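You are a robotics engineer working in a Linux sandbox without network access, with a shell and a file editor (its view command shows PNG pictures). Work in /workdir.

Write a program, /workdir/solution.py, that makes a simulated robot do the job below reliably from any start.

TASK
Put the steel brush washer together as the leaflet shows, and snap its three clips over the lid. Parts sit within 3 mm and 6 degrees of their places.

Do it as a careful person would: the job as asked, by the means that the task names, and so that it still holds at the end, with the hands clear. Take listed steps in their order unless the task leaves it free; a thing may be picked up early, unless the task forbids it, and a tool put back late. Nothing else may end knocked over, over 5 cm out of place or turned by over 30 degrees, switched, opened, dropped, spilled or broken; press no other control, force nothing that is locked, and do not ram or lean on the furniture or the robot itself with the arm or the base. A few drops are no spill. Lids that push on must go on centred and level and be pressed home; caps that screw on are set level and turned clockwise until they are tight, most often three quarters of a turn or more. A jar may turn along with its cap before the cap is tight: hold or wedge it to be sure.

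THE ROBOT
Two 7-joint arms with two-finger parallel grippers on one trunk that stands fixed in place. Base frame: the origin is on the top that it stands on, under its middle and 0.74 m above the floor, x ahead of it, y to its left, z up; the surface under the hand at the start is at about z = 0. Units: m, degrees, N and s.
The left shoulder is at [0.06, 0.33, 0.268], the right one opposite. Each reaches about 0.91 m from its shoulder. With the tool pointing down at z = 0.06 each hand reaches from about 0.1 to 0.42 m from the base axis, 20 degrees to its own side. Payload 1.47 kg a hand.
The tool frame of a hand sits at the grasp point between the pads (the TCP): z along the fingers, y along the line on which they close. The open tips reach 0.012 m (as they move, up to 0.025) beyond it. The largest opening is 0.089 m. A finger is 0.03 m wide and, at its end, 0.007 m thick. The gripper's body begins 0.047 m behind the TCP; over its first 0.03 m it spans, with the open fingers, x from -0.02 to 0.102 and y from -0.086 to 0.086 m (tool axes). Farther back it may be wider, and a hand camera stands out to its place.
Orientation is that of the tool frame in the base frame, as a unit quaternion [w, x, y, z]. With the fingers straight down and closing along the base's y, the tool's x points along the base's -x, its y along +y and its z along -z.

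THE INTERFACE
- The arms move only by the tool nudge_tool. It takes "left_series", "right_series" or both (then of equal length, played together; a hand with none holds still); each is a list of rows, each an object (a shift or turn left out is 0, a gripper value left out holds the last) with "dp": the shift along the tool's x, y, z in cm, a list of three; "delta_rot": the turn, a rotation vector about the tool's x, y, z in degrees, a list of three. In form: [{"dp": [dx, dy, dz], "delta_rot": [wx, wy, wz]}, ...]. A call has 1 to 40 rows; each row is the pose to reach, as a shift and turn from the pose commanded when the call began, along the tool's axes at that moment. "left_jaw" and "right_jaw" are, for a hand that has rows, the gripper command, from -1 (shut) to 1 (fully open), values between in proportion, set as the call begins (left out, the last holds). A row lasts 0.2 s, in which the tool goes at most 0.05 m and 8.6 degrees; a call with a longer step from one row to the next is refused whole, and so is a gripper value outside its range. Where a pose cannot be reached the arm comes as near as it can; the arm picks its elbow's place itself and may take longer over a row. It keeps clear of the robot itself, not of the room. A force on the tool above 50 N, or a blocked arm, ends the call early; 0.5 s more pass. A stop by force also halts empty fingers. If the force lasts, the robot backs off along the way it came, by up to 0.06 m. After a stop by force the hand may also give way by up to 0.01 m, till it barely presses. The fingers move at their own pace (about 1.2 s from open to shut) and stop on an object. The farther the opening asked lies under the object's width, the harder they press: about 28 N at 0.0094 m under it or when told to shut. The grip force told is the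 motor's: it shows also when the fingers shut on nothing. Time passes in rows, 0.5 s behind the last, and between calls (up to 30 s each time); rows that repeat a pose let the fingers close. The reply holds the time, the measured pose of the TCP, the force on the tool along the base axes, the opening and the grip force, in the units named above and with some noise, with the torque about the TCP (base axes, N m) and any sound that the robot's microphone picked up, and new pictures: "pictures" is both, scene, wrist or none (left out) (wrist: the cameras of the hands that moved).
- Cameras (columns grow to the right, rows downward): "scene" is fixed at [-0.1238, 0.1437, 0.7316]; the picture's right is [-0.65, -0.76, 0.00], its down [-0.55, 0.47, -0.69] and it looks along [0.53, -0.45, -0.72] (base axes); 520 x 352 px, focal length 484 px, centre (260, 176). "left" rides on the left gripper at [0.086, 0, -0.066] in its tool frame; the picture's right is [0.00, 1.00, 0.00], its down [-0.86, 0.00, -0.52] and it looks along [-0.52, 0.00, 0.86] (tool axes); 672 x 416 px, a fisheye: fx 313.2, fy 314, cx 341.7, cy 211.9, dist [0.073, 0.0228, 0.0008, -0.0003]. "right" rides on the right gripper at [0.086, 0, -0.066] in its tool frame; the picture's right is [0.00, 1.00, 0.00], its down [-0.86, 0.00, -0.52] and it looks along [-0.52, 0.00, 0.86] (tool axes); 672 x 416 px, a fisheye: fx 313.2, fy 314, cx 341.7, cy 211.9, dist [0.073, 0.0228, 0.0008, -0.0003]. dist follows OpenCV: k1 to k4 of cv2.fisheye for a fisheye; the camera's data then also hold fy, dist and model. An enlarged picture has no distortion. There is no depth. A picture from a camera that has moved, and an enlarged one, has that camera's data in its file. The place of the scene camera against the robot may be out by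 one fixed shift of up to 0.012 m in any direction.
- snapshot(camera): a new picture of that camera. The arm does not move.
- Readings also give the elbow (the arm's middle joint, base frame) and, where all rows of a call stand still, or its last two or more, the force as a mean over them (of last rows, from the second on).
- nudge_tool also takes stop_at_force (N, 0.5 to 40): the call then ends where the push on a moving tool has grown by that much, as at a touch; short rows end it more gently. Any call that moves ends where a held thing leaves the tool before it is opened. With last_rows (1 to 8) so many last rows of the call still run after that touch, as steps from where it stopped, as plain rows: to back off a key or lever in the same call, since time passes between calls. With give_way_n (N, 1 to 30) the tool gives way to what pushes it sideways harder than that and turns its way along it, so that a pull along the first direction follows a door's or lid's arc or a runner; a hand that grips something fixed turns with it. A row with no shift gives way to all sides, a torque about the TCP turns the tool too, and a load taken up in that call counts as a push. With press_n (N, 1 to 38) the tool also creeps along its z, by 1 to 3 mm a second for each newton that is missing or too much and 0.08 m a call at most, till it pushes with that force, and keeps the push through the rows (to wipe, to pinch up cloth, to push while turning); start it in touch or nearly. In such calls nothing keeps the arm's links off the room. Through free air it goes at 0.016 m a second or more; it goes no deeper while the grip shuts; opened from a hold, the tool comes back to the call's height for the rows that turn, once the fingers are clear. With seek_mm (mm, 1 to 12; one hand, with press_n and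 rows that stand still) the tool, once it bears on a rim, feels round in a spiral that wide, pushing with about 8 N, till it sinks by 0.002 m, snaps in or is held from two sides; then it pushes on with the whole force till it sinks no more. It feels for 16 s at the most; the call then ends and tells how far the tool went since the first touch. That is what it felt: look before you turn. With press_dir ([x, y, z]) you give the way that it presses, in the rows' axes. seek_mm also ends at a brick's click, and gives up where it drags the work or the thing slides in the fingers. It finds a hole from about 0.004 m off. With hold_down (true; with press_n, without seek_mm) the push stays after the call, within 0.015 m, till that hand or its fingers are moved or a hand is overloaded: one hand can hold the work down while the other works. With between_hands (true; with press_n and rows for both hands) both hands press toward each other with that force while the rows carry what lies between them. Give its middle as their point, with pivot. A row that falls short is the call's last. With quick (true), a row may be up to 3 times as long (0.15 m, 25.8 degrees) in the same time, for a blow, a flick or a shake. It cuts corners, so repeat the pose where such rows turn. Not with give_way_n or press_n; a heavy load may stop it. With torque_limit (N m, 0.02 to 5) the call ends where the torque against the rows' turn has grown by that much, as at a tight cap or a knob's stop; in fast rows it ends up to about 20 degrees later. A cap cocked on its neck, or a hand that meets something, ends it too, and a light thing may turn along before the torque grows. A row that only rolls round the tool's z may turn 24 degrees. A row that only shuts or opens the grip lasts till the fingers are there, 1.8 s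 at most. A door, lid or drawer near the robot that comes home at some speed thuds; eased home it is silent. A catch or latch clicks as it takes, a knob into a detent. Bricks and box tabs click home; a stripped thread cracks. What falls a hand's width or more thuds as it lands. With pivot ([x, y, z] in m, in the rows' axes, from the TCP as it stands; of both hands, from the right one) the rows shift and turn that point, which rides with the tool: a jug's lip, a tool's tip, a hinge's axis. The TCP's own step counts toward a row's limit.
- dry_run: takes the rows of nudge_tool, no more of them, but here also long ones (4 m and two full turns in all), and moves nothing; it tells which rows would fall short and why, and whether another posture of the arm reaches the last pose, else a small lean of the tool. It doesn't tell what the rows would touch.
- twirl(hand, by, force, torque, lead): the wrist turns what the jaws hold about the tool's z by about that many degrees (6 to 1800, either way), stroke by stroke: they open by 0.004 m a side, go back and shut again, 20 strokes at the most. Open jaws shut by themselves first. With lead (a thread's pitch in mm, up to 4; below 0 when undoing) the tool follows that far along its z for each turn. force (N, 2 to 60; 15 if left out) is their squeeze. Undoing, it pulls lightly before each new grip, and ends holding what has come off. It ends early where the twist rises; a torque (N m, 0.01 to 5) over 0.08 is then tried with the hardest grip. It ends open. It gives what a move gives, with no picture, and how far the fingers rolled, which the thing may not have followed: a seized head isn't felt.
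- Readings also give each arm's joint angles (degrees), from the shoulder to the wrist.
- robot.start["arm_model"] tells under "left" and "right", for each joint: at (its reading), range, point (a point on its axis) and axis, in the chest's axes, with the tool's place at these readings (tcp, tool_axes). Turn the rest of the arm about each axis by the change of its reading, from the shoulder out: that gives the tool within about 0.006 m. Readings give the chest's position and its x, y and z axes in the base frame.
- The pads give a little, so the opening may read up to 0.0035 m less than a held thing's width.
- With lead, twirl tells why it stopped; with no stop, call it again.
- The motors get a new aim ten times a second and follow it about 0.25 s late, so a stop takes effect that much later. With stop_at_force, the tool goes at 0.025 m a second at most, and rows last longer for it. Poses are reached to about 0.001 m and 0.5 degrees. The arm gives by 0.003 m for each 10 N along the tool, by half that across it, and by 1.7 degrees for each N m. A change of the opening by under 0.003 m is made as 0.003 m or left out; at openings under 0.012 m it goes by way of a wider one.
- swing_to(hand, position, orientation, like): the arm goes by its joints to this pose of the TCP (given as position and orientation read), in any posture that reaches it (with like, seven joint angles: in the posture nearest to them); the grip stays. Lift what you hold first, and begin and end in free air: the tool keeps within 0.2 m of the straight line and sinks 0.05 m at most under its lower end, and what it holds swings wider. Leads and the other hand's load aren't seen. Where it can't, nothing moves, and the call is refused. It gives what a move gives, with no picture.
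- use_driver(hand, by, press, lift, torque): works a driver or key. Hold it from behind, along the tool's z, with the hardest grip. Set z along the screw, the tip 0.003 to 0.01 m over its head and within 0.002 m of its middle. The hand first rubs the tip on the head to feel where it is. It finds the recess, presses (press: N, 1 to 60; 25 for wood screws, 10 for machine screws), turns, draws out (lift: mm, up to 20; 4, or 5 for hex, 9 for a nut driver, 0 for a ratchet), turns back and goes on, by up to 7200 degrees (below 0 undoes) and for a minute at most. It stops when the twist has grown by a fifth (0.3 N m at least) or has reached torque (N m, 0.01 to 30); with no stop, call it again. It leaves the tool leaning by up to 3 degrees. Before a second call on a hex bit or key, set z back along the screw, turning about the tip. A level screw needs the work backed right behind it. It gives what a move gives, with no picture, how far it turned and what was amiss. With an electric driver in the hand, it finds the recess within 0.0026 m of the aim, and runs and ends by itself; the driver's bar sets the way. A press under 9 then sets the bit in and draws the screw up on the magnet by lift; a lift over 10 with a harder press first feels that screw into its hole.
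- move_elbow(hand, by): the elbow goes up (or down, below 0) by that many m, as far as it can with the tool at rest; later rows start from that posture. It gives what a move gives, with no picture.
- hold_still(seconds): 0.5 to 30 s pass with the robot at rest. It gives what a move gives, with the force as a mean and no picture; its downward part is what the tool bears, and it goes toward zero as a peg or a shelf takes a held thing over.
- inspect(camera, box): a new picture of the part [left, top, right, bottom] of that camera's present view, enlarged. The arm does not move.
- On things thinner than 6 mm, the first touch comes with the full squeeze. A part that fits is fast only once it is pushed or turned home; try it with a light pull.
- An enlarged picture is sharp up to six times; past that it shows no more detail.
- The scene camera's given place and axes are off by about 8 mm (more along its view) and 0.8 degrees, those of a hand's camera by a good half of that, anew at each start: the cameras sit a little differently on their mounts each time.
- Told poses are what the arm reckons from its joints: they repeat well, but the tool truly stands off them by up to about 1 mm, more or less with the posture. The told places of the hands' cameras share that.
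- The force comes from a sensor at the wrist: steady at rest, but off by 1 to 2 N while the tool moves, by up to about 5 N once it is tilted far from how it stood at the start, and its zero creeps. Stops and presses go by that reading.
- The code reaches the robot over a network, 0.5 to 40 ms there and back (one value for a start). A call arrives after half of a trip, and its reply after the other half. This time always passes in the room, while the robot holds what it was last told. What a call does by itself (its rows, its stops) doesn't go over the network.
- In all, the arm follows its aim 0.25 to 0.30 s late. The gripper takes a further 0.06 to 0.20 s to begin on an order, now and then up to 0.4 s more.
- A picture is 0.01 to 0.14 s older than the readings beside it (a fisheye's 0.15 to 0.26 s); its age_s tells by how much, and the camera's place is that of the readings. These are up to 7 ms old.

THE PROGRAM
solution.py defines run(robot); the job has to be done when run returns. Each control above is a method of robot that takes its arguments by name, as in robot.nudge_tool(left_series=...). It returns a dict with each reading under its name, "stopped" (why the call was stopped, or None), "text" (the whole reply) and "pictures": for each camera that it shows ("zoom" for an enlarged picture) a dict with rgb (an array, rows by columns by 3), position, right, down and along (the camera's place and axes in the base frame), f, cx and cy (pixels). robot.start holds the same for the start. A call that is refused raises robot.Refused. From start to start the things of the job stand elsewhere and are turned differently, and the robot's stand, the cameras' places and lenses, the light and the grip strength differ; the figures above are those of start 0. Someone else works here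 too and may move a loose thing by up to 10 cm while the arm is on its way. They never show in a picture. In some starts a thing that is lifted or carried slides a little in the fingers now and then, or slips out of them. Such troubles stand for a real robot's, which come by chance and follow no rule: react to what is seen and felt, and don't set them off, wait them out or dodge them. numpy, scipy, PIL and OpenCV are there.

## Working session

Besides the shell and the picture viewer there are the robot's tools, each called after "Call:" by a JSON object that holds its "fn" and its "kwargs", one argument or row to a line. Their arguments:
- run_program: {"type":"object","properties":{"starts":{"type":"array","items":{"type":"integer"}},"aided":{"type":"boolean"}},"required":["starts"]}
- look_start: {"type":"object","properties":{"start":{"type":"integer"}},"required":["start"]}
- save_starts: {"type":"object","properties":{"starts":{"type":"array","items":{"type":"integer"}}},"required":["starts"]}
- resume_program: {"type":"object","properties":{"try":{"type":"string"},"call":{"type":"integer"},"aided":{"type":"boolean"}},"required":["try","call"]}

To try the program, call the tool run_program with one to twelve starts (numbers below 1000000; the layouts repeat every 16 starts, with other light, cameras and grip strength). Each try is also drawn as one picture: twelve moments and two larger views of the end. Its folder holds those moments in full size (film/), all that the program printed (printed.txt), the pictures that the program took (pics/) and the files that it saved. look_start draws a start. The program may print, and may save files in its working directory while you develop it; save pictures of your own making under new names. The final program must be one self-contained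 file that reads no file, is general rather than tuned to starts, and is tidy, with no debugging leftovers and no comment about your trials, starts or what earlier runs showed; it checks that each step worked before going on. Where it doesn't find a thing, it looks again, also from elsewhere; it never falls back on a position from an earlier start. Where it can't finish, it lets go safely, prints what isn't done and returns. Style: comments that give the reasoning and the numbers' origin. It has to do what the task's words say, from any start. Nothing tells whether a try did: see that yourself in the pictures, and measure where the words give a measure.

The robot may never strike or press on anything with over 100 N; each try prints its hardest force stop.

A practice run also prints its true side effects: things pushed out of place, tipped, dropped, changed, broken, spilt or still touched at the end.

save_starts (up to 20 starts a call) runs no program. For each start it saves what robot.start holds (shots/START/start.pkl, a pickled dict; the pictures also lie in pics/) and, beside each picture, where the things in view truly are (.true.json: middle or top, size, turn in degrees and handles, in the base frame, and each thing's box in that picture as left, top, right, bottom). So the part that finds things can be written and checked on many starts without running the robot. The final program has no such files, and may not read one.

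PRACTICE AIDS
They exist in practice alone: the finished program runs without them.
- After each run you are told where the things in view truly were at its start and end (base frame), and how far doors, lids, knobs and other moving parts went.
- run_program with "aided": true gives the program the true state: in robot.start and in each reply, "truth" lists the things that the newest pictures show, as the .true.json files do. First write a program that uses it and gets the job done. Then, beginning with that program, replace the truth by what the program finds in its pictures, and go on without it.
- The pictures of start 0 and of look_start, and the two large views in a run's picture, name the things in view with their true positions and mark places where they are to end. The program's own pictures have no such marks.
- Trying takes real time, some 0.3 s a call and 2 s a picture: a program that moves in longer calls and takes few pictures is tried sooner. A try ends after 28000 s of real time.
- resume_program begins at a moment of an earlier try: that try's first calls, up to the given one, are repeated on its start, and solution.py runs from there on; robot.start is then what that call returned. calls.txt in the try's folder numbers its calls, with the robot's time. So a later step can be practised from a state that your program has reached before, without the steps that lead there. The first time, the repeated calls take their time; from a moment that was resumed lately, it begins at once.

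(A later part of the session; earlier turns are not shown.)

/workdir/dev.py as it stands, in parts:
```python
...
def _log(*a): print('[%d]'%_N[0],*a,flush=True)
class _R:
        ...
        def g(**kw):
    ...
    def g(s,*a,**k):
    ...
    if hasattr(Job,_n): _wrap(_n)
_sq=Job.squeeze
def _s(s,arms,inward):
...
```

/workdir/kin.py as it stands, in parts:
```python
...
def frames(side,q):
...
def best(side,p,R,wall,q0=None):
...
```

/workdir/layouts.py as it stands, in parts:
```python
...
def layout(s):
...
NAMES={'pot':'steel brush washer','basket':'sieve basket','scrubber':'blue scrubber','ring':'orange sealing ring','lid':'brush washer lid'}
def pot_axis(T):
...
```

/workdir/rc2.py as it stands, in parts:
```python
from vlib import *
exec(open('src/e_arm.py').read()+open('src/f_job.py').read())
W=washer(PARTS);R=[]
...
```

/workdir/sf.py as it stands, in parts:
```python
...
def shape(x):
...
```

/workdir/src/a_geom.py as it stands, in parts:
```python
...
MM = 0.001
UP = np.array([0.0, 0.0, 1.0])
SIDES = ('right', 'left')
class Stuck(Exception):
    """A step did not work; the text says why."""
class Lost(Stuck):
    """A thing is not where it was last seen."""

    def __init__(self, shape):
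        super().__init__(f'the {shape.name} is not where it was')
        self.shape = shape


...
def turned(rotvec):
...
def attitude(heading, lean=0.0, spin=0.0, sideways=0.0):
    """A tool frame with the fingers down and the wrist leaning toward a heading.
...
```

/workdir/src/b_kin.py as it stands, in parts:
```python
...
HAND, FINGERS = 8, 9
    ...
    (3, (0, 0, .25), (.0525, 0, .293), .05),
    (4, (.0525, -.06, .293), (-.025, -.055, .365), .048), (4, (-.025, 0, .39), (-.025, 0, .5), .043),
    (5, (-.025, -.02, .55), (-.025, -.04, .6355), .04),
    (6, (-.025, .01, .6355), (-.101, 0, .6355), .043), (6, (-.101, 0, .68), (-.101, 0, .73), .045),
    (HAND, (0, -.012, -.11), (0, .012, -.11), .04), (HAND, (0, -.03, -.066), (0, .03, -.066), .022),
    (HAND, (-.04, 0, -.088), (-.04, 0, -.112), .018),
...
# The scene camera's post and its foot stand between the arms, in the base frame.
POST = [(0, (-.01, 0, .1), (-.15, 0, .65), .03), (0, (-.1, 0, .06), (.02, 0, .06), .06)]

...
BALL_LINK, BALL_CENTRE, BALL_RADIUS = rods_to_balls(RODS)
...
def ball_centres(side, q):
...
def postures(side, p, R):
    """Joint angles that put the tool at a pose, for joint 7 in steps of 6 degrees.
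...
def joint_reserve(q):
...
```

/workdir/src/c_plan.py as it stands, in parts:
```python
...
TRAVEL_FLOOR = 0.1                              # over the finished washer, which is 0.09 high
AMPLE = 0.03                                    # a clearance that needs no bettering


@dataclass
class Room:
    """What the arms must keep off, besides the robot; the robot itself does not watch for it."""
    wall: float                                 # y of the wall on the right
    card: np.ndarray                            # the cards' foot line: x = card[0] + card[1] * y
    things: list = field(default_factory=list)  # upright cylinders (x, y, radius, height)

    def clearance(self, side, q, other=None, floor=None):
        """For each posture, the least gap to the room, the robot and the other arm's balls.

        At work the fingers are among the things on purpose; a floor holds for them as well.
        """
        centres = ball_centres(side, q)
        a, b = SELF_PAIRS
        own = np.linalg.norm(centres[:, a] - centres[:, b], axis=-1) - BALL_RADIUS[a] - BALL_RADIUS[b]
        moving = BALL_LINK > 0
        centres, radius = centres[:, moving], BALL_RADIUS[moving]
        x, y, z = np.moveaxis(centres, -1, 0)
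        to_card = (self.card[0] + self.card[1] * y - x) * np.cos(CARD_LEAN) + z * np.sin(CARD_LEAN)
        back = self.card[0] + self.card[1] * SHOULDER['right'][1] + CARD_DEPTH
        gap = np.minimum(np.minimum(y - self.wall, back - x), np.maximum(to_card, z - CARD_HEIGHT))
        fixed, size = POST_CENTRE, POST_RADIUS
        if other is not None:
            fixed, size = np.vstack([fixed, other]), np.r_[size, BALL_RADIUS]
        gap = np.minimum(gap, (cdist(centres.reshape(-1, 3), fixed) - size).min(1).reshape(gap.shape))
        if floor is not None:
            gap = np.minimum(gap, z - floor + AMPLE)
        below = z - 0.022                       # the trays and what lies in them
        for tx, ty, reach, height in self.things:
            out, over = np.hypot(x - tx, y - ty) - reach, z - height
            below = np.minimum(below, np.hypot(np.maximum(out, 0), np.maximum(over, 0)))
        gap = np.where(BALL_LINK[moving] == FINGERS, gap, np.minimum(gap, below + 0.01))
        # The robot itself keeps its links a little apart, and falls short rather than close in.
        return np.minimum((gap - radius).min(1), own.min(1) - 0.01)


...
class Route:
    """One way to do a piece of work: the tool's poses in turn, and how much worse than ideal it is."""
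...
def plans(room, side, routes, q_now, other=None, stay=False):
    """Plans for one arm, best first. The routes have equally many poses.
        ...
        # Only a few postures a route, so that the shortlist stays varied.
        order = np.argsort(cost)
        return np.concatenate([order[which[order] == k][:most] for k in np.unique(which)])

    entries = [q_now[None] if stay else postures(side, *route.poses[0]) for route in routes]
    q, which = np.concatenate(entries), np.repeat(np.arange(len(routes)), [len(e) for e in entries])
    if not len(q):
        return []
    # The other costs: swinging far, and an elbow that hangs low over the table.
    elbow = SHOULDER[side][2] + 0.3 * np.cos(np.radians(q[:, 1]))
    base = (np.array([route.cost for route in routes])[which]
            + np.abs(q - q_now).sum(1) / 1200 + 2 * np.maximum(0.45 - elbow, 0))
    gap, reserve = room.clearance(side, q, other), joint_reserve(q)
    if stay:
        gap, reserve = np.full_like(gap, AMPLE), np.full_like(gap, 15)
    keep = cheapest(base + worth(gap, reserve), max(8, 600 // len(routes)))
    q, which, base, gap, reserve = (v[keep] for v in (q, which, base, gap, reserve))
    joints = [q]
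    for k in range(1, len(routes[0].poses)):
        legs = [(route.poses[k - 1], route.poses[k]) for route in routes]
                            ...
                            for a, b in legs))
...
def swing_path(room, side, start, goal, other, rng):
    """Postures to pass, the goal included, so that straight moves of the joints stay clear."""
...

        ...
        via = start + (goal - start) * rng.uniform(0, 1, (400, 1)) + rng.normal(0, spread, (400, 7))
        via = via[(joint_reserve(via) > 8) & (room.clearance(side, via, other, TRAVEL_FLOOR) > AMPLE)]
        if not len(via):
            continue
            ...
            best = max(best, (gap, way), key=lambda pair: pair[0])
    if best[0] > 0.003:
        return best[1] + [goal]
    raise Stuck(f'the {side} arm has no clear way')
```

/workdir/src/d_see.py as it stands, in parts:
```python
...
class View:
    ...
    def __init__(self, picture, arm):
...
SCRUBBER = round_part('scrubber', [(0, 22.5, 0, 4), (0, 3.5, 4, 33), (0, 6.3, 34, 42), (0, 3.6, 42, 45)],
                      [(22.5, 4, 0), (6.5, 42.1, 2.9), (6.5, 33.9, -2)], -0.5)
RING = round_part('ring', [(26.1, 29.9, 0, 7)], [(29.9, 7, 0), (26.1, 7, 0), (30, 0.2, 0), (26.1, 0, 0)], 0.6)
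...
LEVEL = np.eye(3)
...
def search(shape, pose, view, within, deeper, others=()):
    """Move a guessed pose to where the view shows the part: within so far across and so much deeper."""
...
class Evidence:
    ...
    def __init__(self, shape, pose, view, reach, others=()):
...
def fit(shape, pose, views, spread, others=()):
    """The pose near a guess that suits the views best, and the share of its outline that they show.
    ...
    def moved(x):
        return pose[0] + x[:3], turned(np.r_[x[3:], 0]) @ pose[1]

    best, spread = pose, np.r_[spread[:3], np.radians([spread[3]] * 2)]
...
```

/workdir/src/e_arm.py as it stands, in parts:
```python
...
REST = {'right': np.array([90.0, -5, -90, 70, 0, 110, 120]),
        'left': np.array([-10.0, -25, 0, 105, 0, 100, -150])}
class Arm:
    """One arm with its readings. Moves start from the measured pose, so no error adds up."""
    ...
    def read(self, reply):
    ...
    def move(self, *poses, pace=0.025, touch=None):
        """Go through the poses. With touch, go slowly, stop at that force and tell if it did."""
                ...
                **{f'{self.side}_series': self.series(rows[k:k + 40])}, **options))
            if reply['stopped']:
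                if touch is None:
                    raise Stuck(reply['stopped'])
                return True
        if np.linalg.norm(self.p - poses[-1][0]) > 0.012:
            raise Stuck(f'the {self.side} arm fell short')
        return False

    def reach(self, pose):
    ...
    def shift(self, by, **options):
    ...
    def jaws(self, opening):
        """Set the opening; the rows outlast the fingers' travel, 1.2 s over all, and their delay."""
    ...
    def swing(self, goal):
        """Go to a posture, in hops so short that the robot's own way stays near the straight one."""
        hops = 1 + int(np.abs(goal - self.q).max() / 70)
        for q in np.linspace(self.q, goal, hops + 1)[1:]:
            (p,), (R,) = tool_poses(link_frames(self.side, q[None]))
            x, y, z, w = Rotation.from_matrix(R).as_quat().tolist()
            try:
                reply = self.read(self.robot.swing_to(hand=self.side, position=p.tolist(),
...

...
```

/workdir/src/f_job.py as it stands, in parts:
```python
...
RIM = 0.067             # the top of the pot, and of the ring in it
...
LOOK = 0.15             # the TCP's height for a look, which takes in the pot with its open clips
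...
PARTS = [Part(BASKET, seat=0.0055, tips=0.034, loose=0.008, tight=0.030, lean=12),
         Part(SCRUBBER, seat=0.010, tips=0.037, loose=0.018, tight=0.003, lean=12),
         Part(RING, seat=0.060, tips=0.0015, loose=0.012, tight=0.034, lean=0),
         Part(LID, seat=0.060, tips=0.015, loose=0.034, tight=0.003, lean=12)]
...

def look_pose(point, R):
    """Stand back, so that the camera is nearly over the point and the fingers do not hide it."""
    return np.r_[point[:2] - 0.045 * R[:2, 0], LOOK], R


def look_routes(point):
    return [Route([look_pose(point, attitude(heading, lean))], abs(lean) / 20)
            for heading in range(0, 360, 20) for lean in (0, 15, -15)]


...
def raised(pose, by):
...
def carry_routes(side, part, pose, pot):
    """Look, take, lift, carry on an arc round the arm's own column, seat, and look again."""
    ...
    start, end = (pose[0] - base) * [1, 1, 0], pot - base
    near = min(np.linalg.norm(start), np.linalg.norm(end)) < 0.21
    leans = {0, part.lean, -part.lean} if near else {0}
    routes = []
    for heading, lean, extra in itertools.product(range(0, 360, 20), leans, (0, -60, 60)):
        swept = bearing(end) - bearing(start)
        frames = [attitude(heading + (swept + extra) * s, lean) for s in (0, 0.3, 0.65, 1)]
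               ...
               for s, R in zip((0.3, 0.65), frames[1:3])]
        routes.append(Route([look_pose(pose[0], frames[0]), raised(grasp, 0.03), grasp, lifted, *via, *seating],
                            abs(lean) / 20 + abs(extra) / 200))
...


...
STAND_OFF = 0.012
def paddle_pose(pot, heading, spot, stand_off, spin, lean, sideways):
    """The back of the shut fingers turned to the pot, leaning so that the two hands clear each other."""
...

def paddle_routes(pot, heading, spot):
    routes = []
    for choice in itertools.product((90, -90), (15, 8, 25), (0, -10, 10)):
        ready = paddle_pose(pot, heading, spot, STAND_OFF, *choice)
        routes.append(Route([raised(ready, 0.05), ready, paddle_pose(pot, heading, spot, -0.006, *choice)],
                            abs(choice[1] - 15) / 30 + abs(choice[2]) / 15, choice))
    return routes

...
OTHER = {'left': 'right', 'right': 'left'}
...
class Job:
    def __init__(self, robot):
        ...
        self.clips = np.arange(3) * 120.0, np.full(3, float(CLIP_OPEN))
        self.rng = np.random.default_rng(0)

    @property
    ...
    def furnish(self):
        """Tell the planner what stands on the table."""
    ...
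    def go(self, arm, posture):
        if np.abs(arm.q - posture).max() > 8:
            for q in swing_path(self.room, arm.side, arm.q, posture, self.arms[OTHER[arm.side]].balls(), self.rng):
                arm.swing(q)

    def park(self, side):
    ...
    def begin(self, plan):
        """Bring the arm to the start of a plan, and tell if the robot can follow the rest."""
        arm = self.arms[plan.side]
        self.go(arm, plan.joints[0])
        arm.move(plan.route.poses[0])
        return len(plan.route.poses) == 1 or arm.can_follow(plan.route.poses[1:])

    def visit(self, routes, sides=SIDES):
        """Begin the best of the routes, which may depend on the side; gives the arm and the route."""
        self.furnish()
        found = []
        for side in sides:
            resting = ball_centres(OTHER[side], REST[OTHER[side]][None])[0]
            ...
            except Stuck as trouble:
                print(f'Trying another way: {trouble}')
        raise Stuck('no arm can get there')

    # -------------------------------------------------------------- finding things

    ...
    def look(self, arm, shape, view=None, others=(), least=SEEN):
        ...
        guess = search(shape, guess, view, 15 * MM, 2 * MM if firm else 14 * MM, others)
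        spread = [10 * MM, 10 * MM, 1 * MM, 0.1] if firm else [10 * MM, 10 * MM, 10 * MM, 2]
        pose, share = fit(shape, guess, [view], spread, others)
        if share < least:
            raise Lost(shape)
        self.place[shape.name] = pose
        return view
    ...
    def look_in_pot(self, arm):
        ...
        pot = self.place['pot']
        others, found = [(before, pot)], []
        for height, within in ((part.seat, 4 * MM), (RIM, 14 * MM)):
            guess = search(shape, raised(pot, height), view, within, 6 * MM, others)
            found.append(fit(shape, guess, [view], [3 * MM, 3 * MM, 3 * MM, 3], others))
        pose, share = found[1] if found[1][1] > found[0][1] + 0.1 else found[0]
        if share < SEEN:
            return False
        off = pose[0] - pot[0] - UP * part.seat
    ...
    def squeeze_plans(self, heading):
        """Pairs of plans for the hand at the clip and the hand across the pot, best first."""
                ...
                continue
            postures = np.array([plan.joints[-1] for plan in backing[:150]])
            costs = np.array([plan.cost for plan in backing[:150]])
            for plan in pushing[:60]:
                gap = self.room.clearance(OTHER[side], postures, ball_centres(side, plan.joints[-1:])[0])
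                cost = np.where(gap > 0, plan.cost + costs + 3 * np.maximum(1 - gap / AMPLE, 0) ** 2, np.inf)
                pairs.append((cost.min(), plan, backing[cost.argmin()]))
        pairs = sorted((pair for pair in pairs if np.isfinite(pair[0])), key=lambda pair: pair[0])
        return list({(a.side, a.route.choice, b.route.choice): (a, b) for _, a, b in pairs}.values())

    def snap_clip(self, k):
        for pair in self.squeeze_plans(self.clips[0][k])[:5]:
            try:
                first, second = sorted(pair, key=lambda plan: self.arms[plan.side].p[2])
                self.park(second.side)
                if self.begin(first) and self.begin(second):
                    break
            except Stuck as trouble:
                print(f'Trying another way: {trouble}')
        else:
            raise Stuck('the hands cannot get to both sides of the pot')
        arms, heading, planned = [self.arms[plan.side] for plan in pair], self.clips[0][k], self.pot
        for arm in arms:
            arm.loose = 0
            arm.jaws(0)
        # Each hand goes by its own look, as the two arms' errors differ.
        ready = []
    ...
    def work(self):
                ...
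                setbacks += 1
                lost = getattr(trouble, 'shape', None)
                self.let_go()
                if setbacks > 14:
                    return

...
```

View /workdir/pics/show.png

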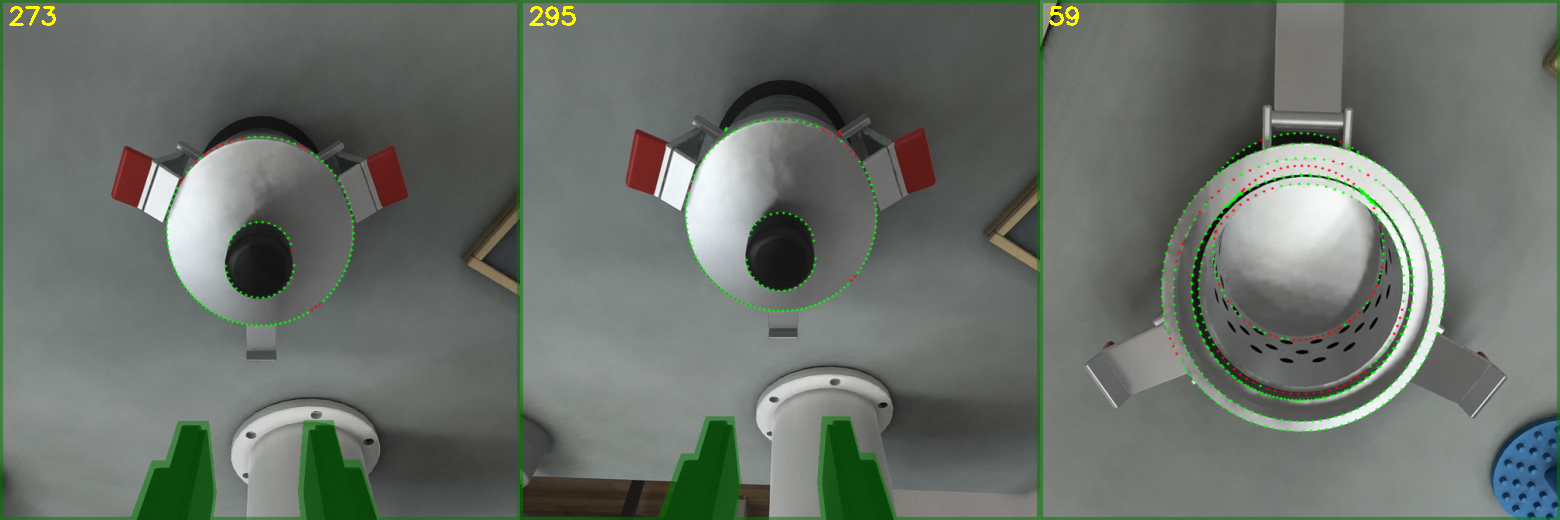

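```bash
cd /workdir; mkdir -p bak; cp -r src bak/src_025; python - <<'P'
def sub(f,pairs):
    s=open(f).read()
    for a,b in pairs:
        assert s.count(a)==1,(f,a,s.count(a))
        s=s.replace(a,b)
    open(f,'w').write(s)
sub('src/a_geom.py',[
('''    def __init__(self, shape):
        super().__init__(f'the {shape.name} is not where it was')
''','''    def __init__(self, shape, how='is not where it was'):
        super().__init__(f'the {shape.name} {how}')
'''),
])
sub('src/b_kin.py',[
('''    (4, (.0525, -.06, .293), (-.025, -.055, .365), .048), (4, (-.025, 0, .39), (-.025, 0, .5), .043),
''','''    (4, (.0525, -.06, .293), (-.025, -.055, .365), .048), (4, (-.025, 0, .39), (-.025, 0, .5), .043),
    (4, (.0525, -.04, .293), (-.015, -.01, .48), .048),
'''),
('''(HAND, (0, -.03, -.066), (0, .03, -.066), .022),''','''(HAND, (0, -.046, -.06), (0, .046, -.06), .02),'''),
('''POST = [(0, (-.01, 0, .1), (-.15, 0, .65), .03), (0, (-.1, 0, .06), (.02, 0, .06), .06)]''',
 '''POST = [(0, (-.01, 0, .1), (-.27, 0, 1.1), .035), (0, (-.1, 0, .06), (.02, 0, .06), .06)]'''),
])
sub('src/c_plan.py',[
('''AMPLE = 0.03                                    # a clearance that needs no bettering
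''','''AMPLE = 0.03                                    # a clearance that needs no bettering
BERTH = 0.06                                    # the robot swings one arm only this much wider of the other
'''),
('''    things: list = field(default_factory=list)  # upright cylinders (x, y, radius, height)
''','''    things: list = field(default_factory=list)  # upright cylinders (x, y, radius, height)
    shunned: list = field(default_factory=list)  # (side, posture) of the plans that have failed
'''),
('''np.r_[size, BALL_RADIUS]
''','''np.r_[size, BALL_RADIUS + BERTH * (floor is not None)]
'''),
('''    gap, reserve = room.clearance(side, q, other), joint_reserve(q)
''','''    for where, posture in room.shunned:
        base += (where == side) * np.exp(-np.sum((q - posture) ** 2, 1) / 40 ** 2)
    gap, reserve = room.clearance(side, q, other), joint_reserve(q)
'''),
('''    # The other costs: swinging far, and an elbow that hangs low over the table.
''','''    # The other costs: swinging far, an elbow that hangs low over the table, and being like a plan that failed.
'''),
('''        via = via[(joint_reserve(via) > 8) & (room.clearance(side, via, other, TRAVEL_FLOOR) > AMPLE)]
''','''        # With the elbow nearly straight, the tool's pose hardly fixes the posture.
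        via = via[(joint_reserve(via) > 8) & (via[:, 3] > 30)]
        via = via[room.clearance(side, via, other, TRAVEL_FLOOR) > AMPLE]
'''),
('''    if best[0] > 0.003:
''','''    if best[0] > min(0.003, wanted - 0.005):
'''),
])
sub('src/e_arm.py',[
('''            if reply['stopped']:
                if touch is None:
''','''            if reply['stopped']:
                if self.load and 'left the tool' in reply['stopped']:
                    fallen, self.load = self.load, None
                    raise Lost(fallen.shape, 'has slipped from the fingers')
                if touch is None:
'''),
('''        """Go to a posture, in hops so short that the robot's own way stays near the straight one."""
        hops = 1 + int(np.abs(goal - self.q).max() / 70)
''','''        """Go to a posture, in hops so short that the robot's own way stays near the straight one.

        Tells if the arm kept to that way, as the robot may choose another posture for a pose.
        """
        hops = 1 + int(np.abs(goal - self.q).max() / 40)
'''),
('''                raise Stuck(reply['stopped'])

    def view''','''                raise Stuck(reply['stopped'])
            if np.linalg.norm(self.balls() - ball_centres(self.side, q[None])[0], axis=1).max() > 0.08:
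                return False
        return True

    def view'''),
])
sub('src/d_see.py',[
('''[(22.5, 4, 0), (6.5, 42.1, 2.9), (6.5, 33.9, -2)], -0.5)''','''[(22.5, 4, 0), (6.5, 42.1, 2.9)], -0.5)'''),
('''        return pose[0] + x[:3], turned(np.r_[x[3:], 0]) @ pose[1]
''','''        # It tilts about the middle of its plainest rim.
        frame = pose[1] @ turned(np.r_[x[3:], 0])
        return pose[0] + x[:3] + (pose[1] - frame)[:, 2] * shape.rims[0, 1], frame
'''),
])
sub('src/f_job.py',[
('''    near = min(np.linalg.norm(start), np.linalg.norm(end)) < 0.21
    leans = {0, part.lean, -part.lean} if near else {0}
    routes = []
    for heading, lean, extra in itertools.product(range(0, 360, 20), leans, (0, -60, 60)):
''','''    routes = []
    for heading, lean, extra in itertools.product(range(0, 360, 20), {0, part.lean, -part.lean}, (0, -60, 60)):
'''),
('''    for choice in itertools.product((90, -90), (15, 8, 25), (0, -10, 10)):
        ready = paddle_pose(pot, heading, spot, STAND_OFF, *choice)
        routes.append(Route([raised(ready, 0.05), ready, paddle_pose(pot, heading, spot, -0.006, *choice)],
                            abs(choice[1] - 15) / 30 + abs(choice[2]) / 15, choice))
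''','''    for *choice, back in itertools.product((90, -90), (15, 8, 25), (0, -10, 10), (0.02, 0.07, 0.12)):
        far, ready, pushed = (paddle_pose(pot, heading, spot, off, *choice) for off in (back, STAND_OFF, -0.006))
        routes.append(Route([raised(far, 0.09), raised(ready, 0.05), ready, pushed],
                            abs(choice[1] - 15) / 30 + abs(choice[2]) / 15, tuple(choice)))
'''),
('''def paddle_routes(pot, heading, spot):
''','''def paddle_routes(pot, heading, spot):
    """Swing to a place well back from the other hand, come in over the pot, go down beside it and push."""
'''),
('''        if np.abs(arm.q - posture).max() > 8:
            for q in swing_path(self.room, arm.side, arm.q, posture, self.arms[OTHER[arm.side]].balls(), self.rng):
                arm.swing(q)
''','''        other = self.arms[OTHER[arm.side]].balls()
        for _ in range(3):
            if np.abs(arm.q - posture).max() < 8 or all(
                    arm.swing(q) for q in swing_path(self.room, arm.side, arm.q, posture, other, self.rng)):
                return
        raise Stuck(f'the {arm.side} arm does not take the posture')
'''),
('''        arm = self.arms[plan.side]
        self.go(arm, plan.joints[0])
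''','''        arm, self.begun[plan.side] = self.arms[plan.side], plan.joints[0]
        self.go(arm, plan.joints[0])
'''),
('''    def visit(self, routes, sides=SIDES):
''','''    def shun(self):
        """Make later plans differ from those that were under way."""
        self.room.shunned += self.begun.items()
        self.begun = {}

    def visit(self, routes, sides=SIDES):
'''),
('''        self.furnish()
        found = []
''','''        self.furnish()
        self.begun, found = {}, []
'''),
('''                print(f'Trying another way: {trouble}')
        raise Stuck('no arm can get there')
''','''                print(f'Trying another way: {trouble}')
            self.shun()
        raise Stuck('no arm can get there')
'''),
('''        self.rng = np.random.default_rng(0)
''','''        self.begun = {}             # the first posture of the plan that each arm is following
        self.rng = np.random.default_rng(0)
'''),
('''        spread = [10 * MM, 10 * MM, 1 * MM, 0.1] if firm else [10 * MM, 10 * MM, 10 * MM, 2]
        pose, share = fit(shape, guess, [view], spread, others)
        if share < least:
            raise Lost(shape)
''','''        pose, share = fit(shape, guess, [view], [10 * MM, 10 * MM, 1 * MM if firm else 10 * MM, 2], others)
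        if share < least:
            raise Lost(shape)
        if firm:
            # What seems a tilt is the lid's or the camera's. It is the rim's place that matters.
            pose = pose[0] + (pose[1][:, 2] - UP) * shape.rims[0, 1], LEVEL
'''),
('''        others, found = [(before, pot)], []
        for height, within in ((part.seat, 4 * MM), (RIM, 14 * MM)):
            guess = search(shape, raised(pot, height), view, within, 6 * MM, others)
            found.append(fit(shape, guess, [view], [3 * MM, 3 * MM, 3 * MM, 3], others))
        pose, share = found[1] if found[1][1] > found[0][1] + 0.1 else found[0]
''','''        others, found = [(before, pot)], []
        for height, within, deeper in ((part.seat, 3 * MM, 0), (part.seat, 4 * MM, 6 * MM), (RIM, 14 * MM, 6 * MM)):
            guess = search(shape, raised(pot, height), view, within, deeper, others)
            found.append(fit(shape, guess, [view], [3 * MM, 3 * MM, 3 * MM, 3], others))
        # The pot's own circles pass for the part's at other heights, so those need to fit better.
        pose, share = found[np.argmax([found[0][1] + 0.1, found[1][1], found[2][1]])]
'''),
('''            postures = np.array([plan.joints[-1] for plan in backing[:150]])
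            costs = np.array([plan.cost for plan in backing[:150]])
            for plan in pushing[:60]:
                gap = self.room.clearance(OTHER[side], postures, ball_centres(side, plan.joints[-1:])[0])
                cost = np.where(gap > 0, plan.cost + costs + 3 * np.maximum(1 - gap / AMPLE, 0) ** 2, np.inf)
                pairs.append((cost.min(), plan, backing[cost.argmin()]))
''','''            postures = np.array([plan.joints for plan in backing[:200]])
            for plan in pushing[:100]:
                cost, balls = plan.cost + np.array([b.cost for b in backing[:200]]), ball_centres(side, plan.joints)
                # The arms must clear each other beside the pot, and by a wide berth where they swing to.
                for k, floor in ((2, None), (0, TRAVEL_FLOOR)):
                    gap = self.room.clearance(OTHER[side], postures[:, k], balls[k], floor)
                    cost += np.where(gap > 0, 3 * np.maximum(1 - gap / AMPLE, 0) ** 2, np.inf)
                pairs.append((cost.min(), plan, backing[cost.argmin()]))
'''),
('''        return list({(a.side, a.route.choice, b.route.choice): (a, b) for _, a, b in pairs}.values())

    def snap_clip(self, k):
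        for pair in self.squeeze_plans(self.clips[0][k])[:5]:
            try:
                first, second = sorted(pair, key=lambda plan: self.arms[plan.side].p[2])
                self.park(second.side)
                if self.begin(first) and self.begin(second):
                    break
            except Stuck as trouble:
                print(f'Trying another way: {trouble}')
        else:
            raise Stuck('the hands cannot get to both sides of the pot')
        arms, heading, planned = [self.arms[plan.side] for plan in pair], self.clips[0][k], self.pot
        for arm in arms:
            arm.loose = 0
            arm.jaws(0)
''','''        return [pair[1:] for pair in pairs]

    def surround(self, heading):
        """Bring the hands to both sides of the pot; gives the pusher's plan and the backer's."""
        for attempt in range(6):
            self.begun = {}
            for pair in self.squeeze_plans(heading)[:1]:
                # The left arm has to reach across, which is easier while the right one is out of the way.
                first, second = sorted(pair, key=lambda plan: plan.side, reverse=attempt % 2 == 1)
                try:
                    self.park(second.side)
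                    if self.begin(first) and self.begin(second):
                        return pair
                except Stuck as trouble:
                    print(f'Trying another way: {trouble}')
            self.shun()
        raise Stuck('the hands cannot get to both sides of the pot')

    def snap_clip(self, k):
        heading, planned = self.clips[0][k], self.pot
        pair = self.surround(heading)
        arms = [self.arms[plan.side] for plan in pair]
        for arm, plan in zip(arms, pair):
            arm.loose = 0
            arm.jaws(0)
            arm.move(plan.route.poses[1])
'''),
('''        for arm in arms:
            arm.shift(UP * 0.05)
''','''        for arm, plan in zip(arms, pair):
            arm.move(raised(arm.pose, 0.05), plan.route.poses[0])
'''),
('''                lost = getattr(trouble, 'shape', None)
''','''                lost = getattr(trouble, 'shape', None)
                if not lost:
                    self.shun()
'''),
])
P
cat > t_snap.py <<'P'
import sys,time,types
exec(''.join(open(f'src/{n}.py').read() for n in ('a_geom','b_kin','c_plan','d_see','e_arm','f_job')))
from layouts import *
np.set_printoptions(precision=0,suppress=True,linewidth=200)
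def true_room(T):
    wall=T['large pan tray']['centre'][1]-.697
    L=T.get('brush washer leaflet')
    if L is None: return Room(wall,np.array([.50,0]))
    a=np.radians(L['yaw']+90);c=np.array(L['centre'][:2])-.0965*np.array([np.cos(a),np.sin(a)]);k=-np.tan(a)
    return Room(wall,np.array([c[0]-k*c[1],k]))
def job(s):
    d,T=layout(s);j=Job(types.SimpleNamespace(start=d));j.room=true_room(T);c,yaw=pot_axis(T)
    j.place={n:(np.r_[T[NAMES[n]]['centre'][:2],max(T[NAMES[n]]['foot_top_z'][0],0)],LEVEL) for n in NAMES};j.place['pot']=(np.r_[c,0],LEVEL)
    for k,a in j.arms.items(): a.q=REST[k].copy()
    return j,yaw
if __name__=='__main__':
  for s in map(int,sys.argv[2:]):
    j,yaw=job(s);t=time.time();o=[]
    if 'p' in sys.argv[1]:
      for part in PARTS:
        j.furnish();f=[]
        for side in SIDES: f+=plans(j.room,side,carry_routes(side,part,j.place[part.shape.name],j.pot),REST[side],ball_centres(OTHER[side],REST[OTHER[side]][None])[0])[:1]
        b=min(f,key=lambda p:p.cost,default=None);o.append(f'{part.shape.name[0]}:'+(f'{b.side[0]} {b.cost:.1f} g{b.gap*1e3:.0f}' if b else 'NONE'));j.inside.append(part)
    j.inside=list(PARTS)
    if 's' in sys.argv[1]:
      for k in range(3):
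        P=j.squeeze_plans(yaw+120*k)
        if not P: o.append('NONE');continue
        a,b=P[0];g=[j.room.clearance(b.side,b.joints[[i]],ball_centres(a.side,a.joints)[i])[0]*1e3 for i in(0,2)]
        o.append(f'| {a.side[0]} {a.cost:.1f}+{b.cost:.1f} {a.route.choice[1:]}{b.route.choice[1:]} g{g[0]:.0f}/{g[1]:.0f}')
    print(s,*o,'%.0fs'%(time.time()-t),flush=True)
P
export OMP_NUM_THREADS=1 OPENBLAS_NUM_THREADS=1; (python t_snap.py ps 0 1 2 3 4 5 6 7 > /tmp/a.txt &  python t_snap.py ps 8 9 10 11 12 13 14 15 > /tmp/b.txt; wait); cat /tmp/a.txt /tmp/b.txt
```

```text
0 b:r 0.2 g41 s:l 0.1 g56 r:l 0.2 g47 l:r 1.4 g22 | l 0.2+0.4 (15, 0)(15, 0) g87/34 | l 0.2+0.1 (15, 0)(15, 0) g81/34 | r 0.1+0.2 (15, 0)(15, 0) g81/34 45s
1 b:l 0.2 g48 s:r 0.2 g43 r:l 0.3 g66 l:r 0.2 g28 | r 0.2+0.2 (15, 0)(15, 0) g87/34 | l 0.2+0.5 (15, 0)(15, 0) g64/34 | l 0.3+0.1 (15, 0)(15, 0) g87/34 35s
2 b:r 0.2 g48 s:r 0.3 g37 r:l 0.2 g55 l:l 0.2 g60 | r 0.2+0.2 (15, 0)(15, 0) g88/34 | l 0.2+0.1 (15, 0)(15, 0) g100/34 | r 0.3+0.2 (15, 0)(15, 0) g142/34 44s
3 b:l 0.2 g48 s:l 0.2 g56 r:r 0.4 g41 l:r 1.6 g19 | l 0.5+0.5 (8, 0)(25, 0) g59/39 | r 0.2+0.4 (15, 0)(15, 0) g90/34 | l 0.1+0.4 (15, 0)(15, 0) g46/34 39s
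4 b:l 0.2 g48 s:l 0.2 g56 r:l 0.2 g68 l:r 2.5 g7 | l 0.2+0.1 (15, 0)(15, 0) g107/34 | r 0.2+0.2 (15, 0)(15, 0) g95/34 | l 0.2+0.5 (15, 0)(15, 0) g57/34 46s
5 b:l 0.2 g45 s:l 0.1 g56 r:l 0.2 g68 l:r 2.2 g9 | l 0.1+0.4 (15, 0)(15, 0) g33/34 | l 0.2+0.2 (15, 0)(15, 0) g33/31 | r 0.1+0.2 (15, 0)(15, 0) g106/34 46s
6 b:r 0.2 g41 s:r 0.2 g55 r:l 0.1 g68 l:r 1.7 g20 | l 0.2+0.2 (15, 0)(15, 0) g86/34 | r 0.4+0.2 (15, 0)(15, 0) g100/34 | r 0.2+0.2 (15, 0)(15, 0) g73/34 48s
7 b:r 0.2 g48 s:r 0.5 g56 r:r 0.2 g56 l:l 0.2 g49 | r 0.4+0.1 (15, 0)(15, 0) g147/34 | r 0.1+0.2 (15, 0)(15, 0) g100/34 | l 0.2+0.2 (15, 0)(15, 0) g127/34 41s
8 b:l 0.1 g48 s:r 0.6 g51 r:l 0.2 g67 l:l 0.2 g35 | r 0.1+0.2 (15, 0)(15, 0) g85/34 | l 0.3+0.2 (15, 0)(15, 0) g68/34 | r 0.5+0.2 (15, 0)(15, 0) g99/34 47s
9 b:l 0.2 g48 s:l 0.2 g56 r:l 0.2 g29 l:r 0.2 g50 | r 0.5+0.2 (15, 0)(15, 0) g100/34 | r 0.1+0.2 (15, 0)(15, 0) g112/34 | l 0.2+0.2 (15, 0)(15, 0) g100/34 44s
10 b:l 0.2 g48 s:l 0.2 g51 r:l 0.3 g68 l:r 1.2 g35 | l 0.2+0.1 (15, 0)(15, 0) g102/34 | r 0.3+0.2 (15, 0)(15, 0) g82/34 | r 0.2+0.2 (15, 0)(15, 0) g86/34 46s
11 b:r 0.2 g41 s:r 1.3 g31 r:l 0.3 g37 l:l 0.2 g50 | l 0.2+0.4 (15, 0)(15, 0) g67/34 | l 0.2+0.1 (15, 0)(15, 0) g100/34 | r 0.2+0.2 (15, 0)(15, 0) g105/34 47s
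12 b:l 0.2 g48 s:l 0.2 g56 r:r 0.2 g56 l:r 0.6 g33 | l 0.2+0.7 (15, 0)(8, 0) g42/24 | l 0.3+0.2 (15, 0)(15, 0) g118/34 | r 0.4+0.2 (15, 0)(15, 0) g85/34 43s
13 b:l 0.1 g48 s:r 0.2 g55 r:l 0.2 g68 l:l 0.7 g19 | r 0.4+0.2 (15, 0)(15, 0) g87/34 | r 0.3+0.3 (15, 0)(15, 0) g57/34 | l 0.2+0.2 (15, 0)(15, 0) g103/34 46s
14 b:l 0.1 g48 s:r 0.1 g56 r:l 0.2 g68 l:l 0.2 g37 | r 0.1+0.2 (15, 0)(15, 0) g143/34 | l 0.2+0.3 (15, 0)(15, 0) g33/34 | l 0.2+0.2 (15, 0)(15, 0) g95/34 46s
15 b:l 0.2 g48 s:l 0.1 g56 r:r 0.2 g68 l:l 2.0 g12 | l 0.1+0.2 (15, 0)(15, 0) g113/34 | r 0.3+0.2 (15, 0)(15, 0) g61/34 | r 0.1+0.2 (15, 0)(15, 0) g91/34 49s
```

```bash
cd /workdir; cat > subs.py <<'P'
def sub(f,pairs):
    s=open(f).read()
    for a,b in pairs:
        assert s.count(a)==1,(f,a,s.count(a))
        s=s.replace(a,b)
    open(f,'w').write(s)
P
python - <<'P'
from subs import sub
sub('src/f_job.py',[
('''def look_pose(point, R):
    """Stand back, so that the camera is nearly over the point and the fingers do not hide it."""
    return np.r_[point[:2] - 0.045 * R[:2, 0], LOOK], R
''','''def look_pose(point, R, cramped=False):
    """Where there is room, stand back, so that the camera is nearly over the point."""
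    return np.r_[point[:2] - (0 if cramped else 0.045) * R[:2, 0], LOOK], R
'''),
('''look_pose(point, attitude(heading, lean))], abs(lean) / 20)''','''look_pose(point, attitude(heading, lean), lean > 0)], abs(lean) / 20)'''),
('''Route([look_pose(pose[0], frames[0]), raised''','''Route([look_pose(pose[0], frames[0], lean > 0), raised'''),
])
P
export OMP_NUM_THREADS=1 OPENBLAS_NUM_THREADS=1; (python t_snap.py p 0 3 4 5 > /tmp/a.txt &  python t_snap.py p 6 11 13 15 > /tmp/b.txt; wait); cat /tmp/a.txt /tmp/b.txt
python - <<'P'
import sys;sys.argv=['x']
exec(open('t_snap.py').read().split("if __name__")[0])
for s in (4,15,3):
    j,yaw=job(s);j.inside=PARTS[:3];j.furnish();part=PARTS[3]
    for side in SIDES:
        o=ball_centres(OTHER[side],REST[OTHER[side]][None])[0]
        for p in plans(j.room,side,carry_routes(side,part,j.place['lid'],j.pot),REST[side],o)[:1]:
            print(s,side,'%.1f'%p.cost,p.route.cost,j.room.clearance(side,p.joints,o)*1e3,joint_reserve(p.joints),p.joints[2],p.route.poses[2][1][:,0]*100)
P
```

```text
0 b:r 0.2 g41 s:l 0.1 g56 r:l 0.2 g47 l:r 1.1 g30 23s
3 b:l 0.2 g48 s:l 0.2 g56 r:r 0.4 g41 l:r 1.0 g40 22s
4 b:l 0.2 g48 s:l 0.2 g56 r:l 0.2 g68 l:r 1.0 g28 22s
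5 b:l 0.2 g45 s:l 0.1 g56 r:l 0.2 g68 l:r 1.0 g30 22s
6 b:r 0.2 g41 s:r 0.2 g55 r:l 0.1 g68 l:r 1.1 g29 23s
11 b:r 0.2 g41 s:r 1.1 g34 r:l 0.3 g37 l:l 0.2 g50 21s
13 b:l 0.1 g48 s:r 0.2 g55 r:l 0.2 g68 l:l 0.7 g19 23s
15 b:l 0.2 g48 s:l 0.1 g56 r:r 0.2 g68 l:l 1.1 g24 24s
4 right 1.0 0.6 [28. 32. 32. 32. 90. 65. 51. 52. 51. 52.] [42. 38. 38. 40. 36. 32. 14. 16. 14. 16.] [ 70.  34. -76. 143.  36.  39. -96.] [ 49.  85. -21.]
15 right 2.0 0.6 [ 13.  19.  17.  18. 118.  98.  93.  81.  93.  97.] [17. 17. 16. 19. 18. 23. 24. 27. 24. 25.] [ 121.   28. -104.  165. -148.  -36.  105.] [ 49.  85. -21.]
15 left 1.1 0.6 [ 25.  28.  26.  27. 117. 108.  94.  81.  94. 129.] [70. 69. 67. 71. 80. 86. 83. 82. 83. 78.] [76. 51.  1. 72. 10. 64. 52.] [ 92. -33. -21.]
3 right 1.0 0.6 [ 40.  44.  44.  44. 101.  98.  77.  75.  77.  89.] [33. 28. 27. 33. 30. 28. 24. 23. 24. 31.] [ 59. -21. -99. 154. 117. -38. 135.] [ 49.  85. -21.]
```

```bash
cd /workdir; python - <<'P'
from subs import sub
sub('dev.py',[("_sq=Job.squeeze","""_sw=Arm.swing
def _sw2(s,g):
    r=_sw(s,g)
    if not r: _log('OTHER POSTURE',s.side,s.q.round(),g.round())
    return r
Arm.swing=_sw2
_sq=Job.squeeze""")])
P
./build.sh dev
```

```text
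1630 solution.py
```

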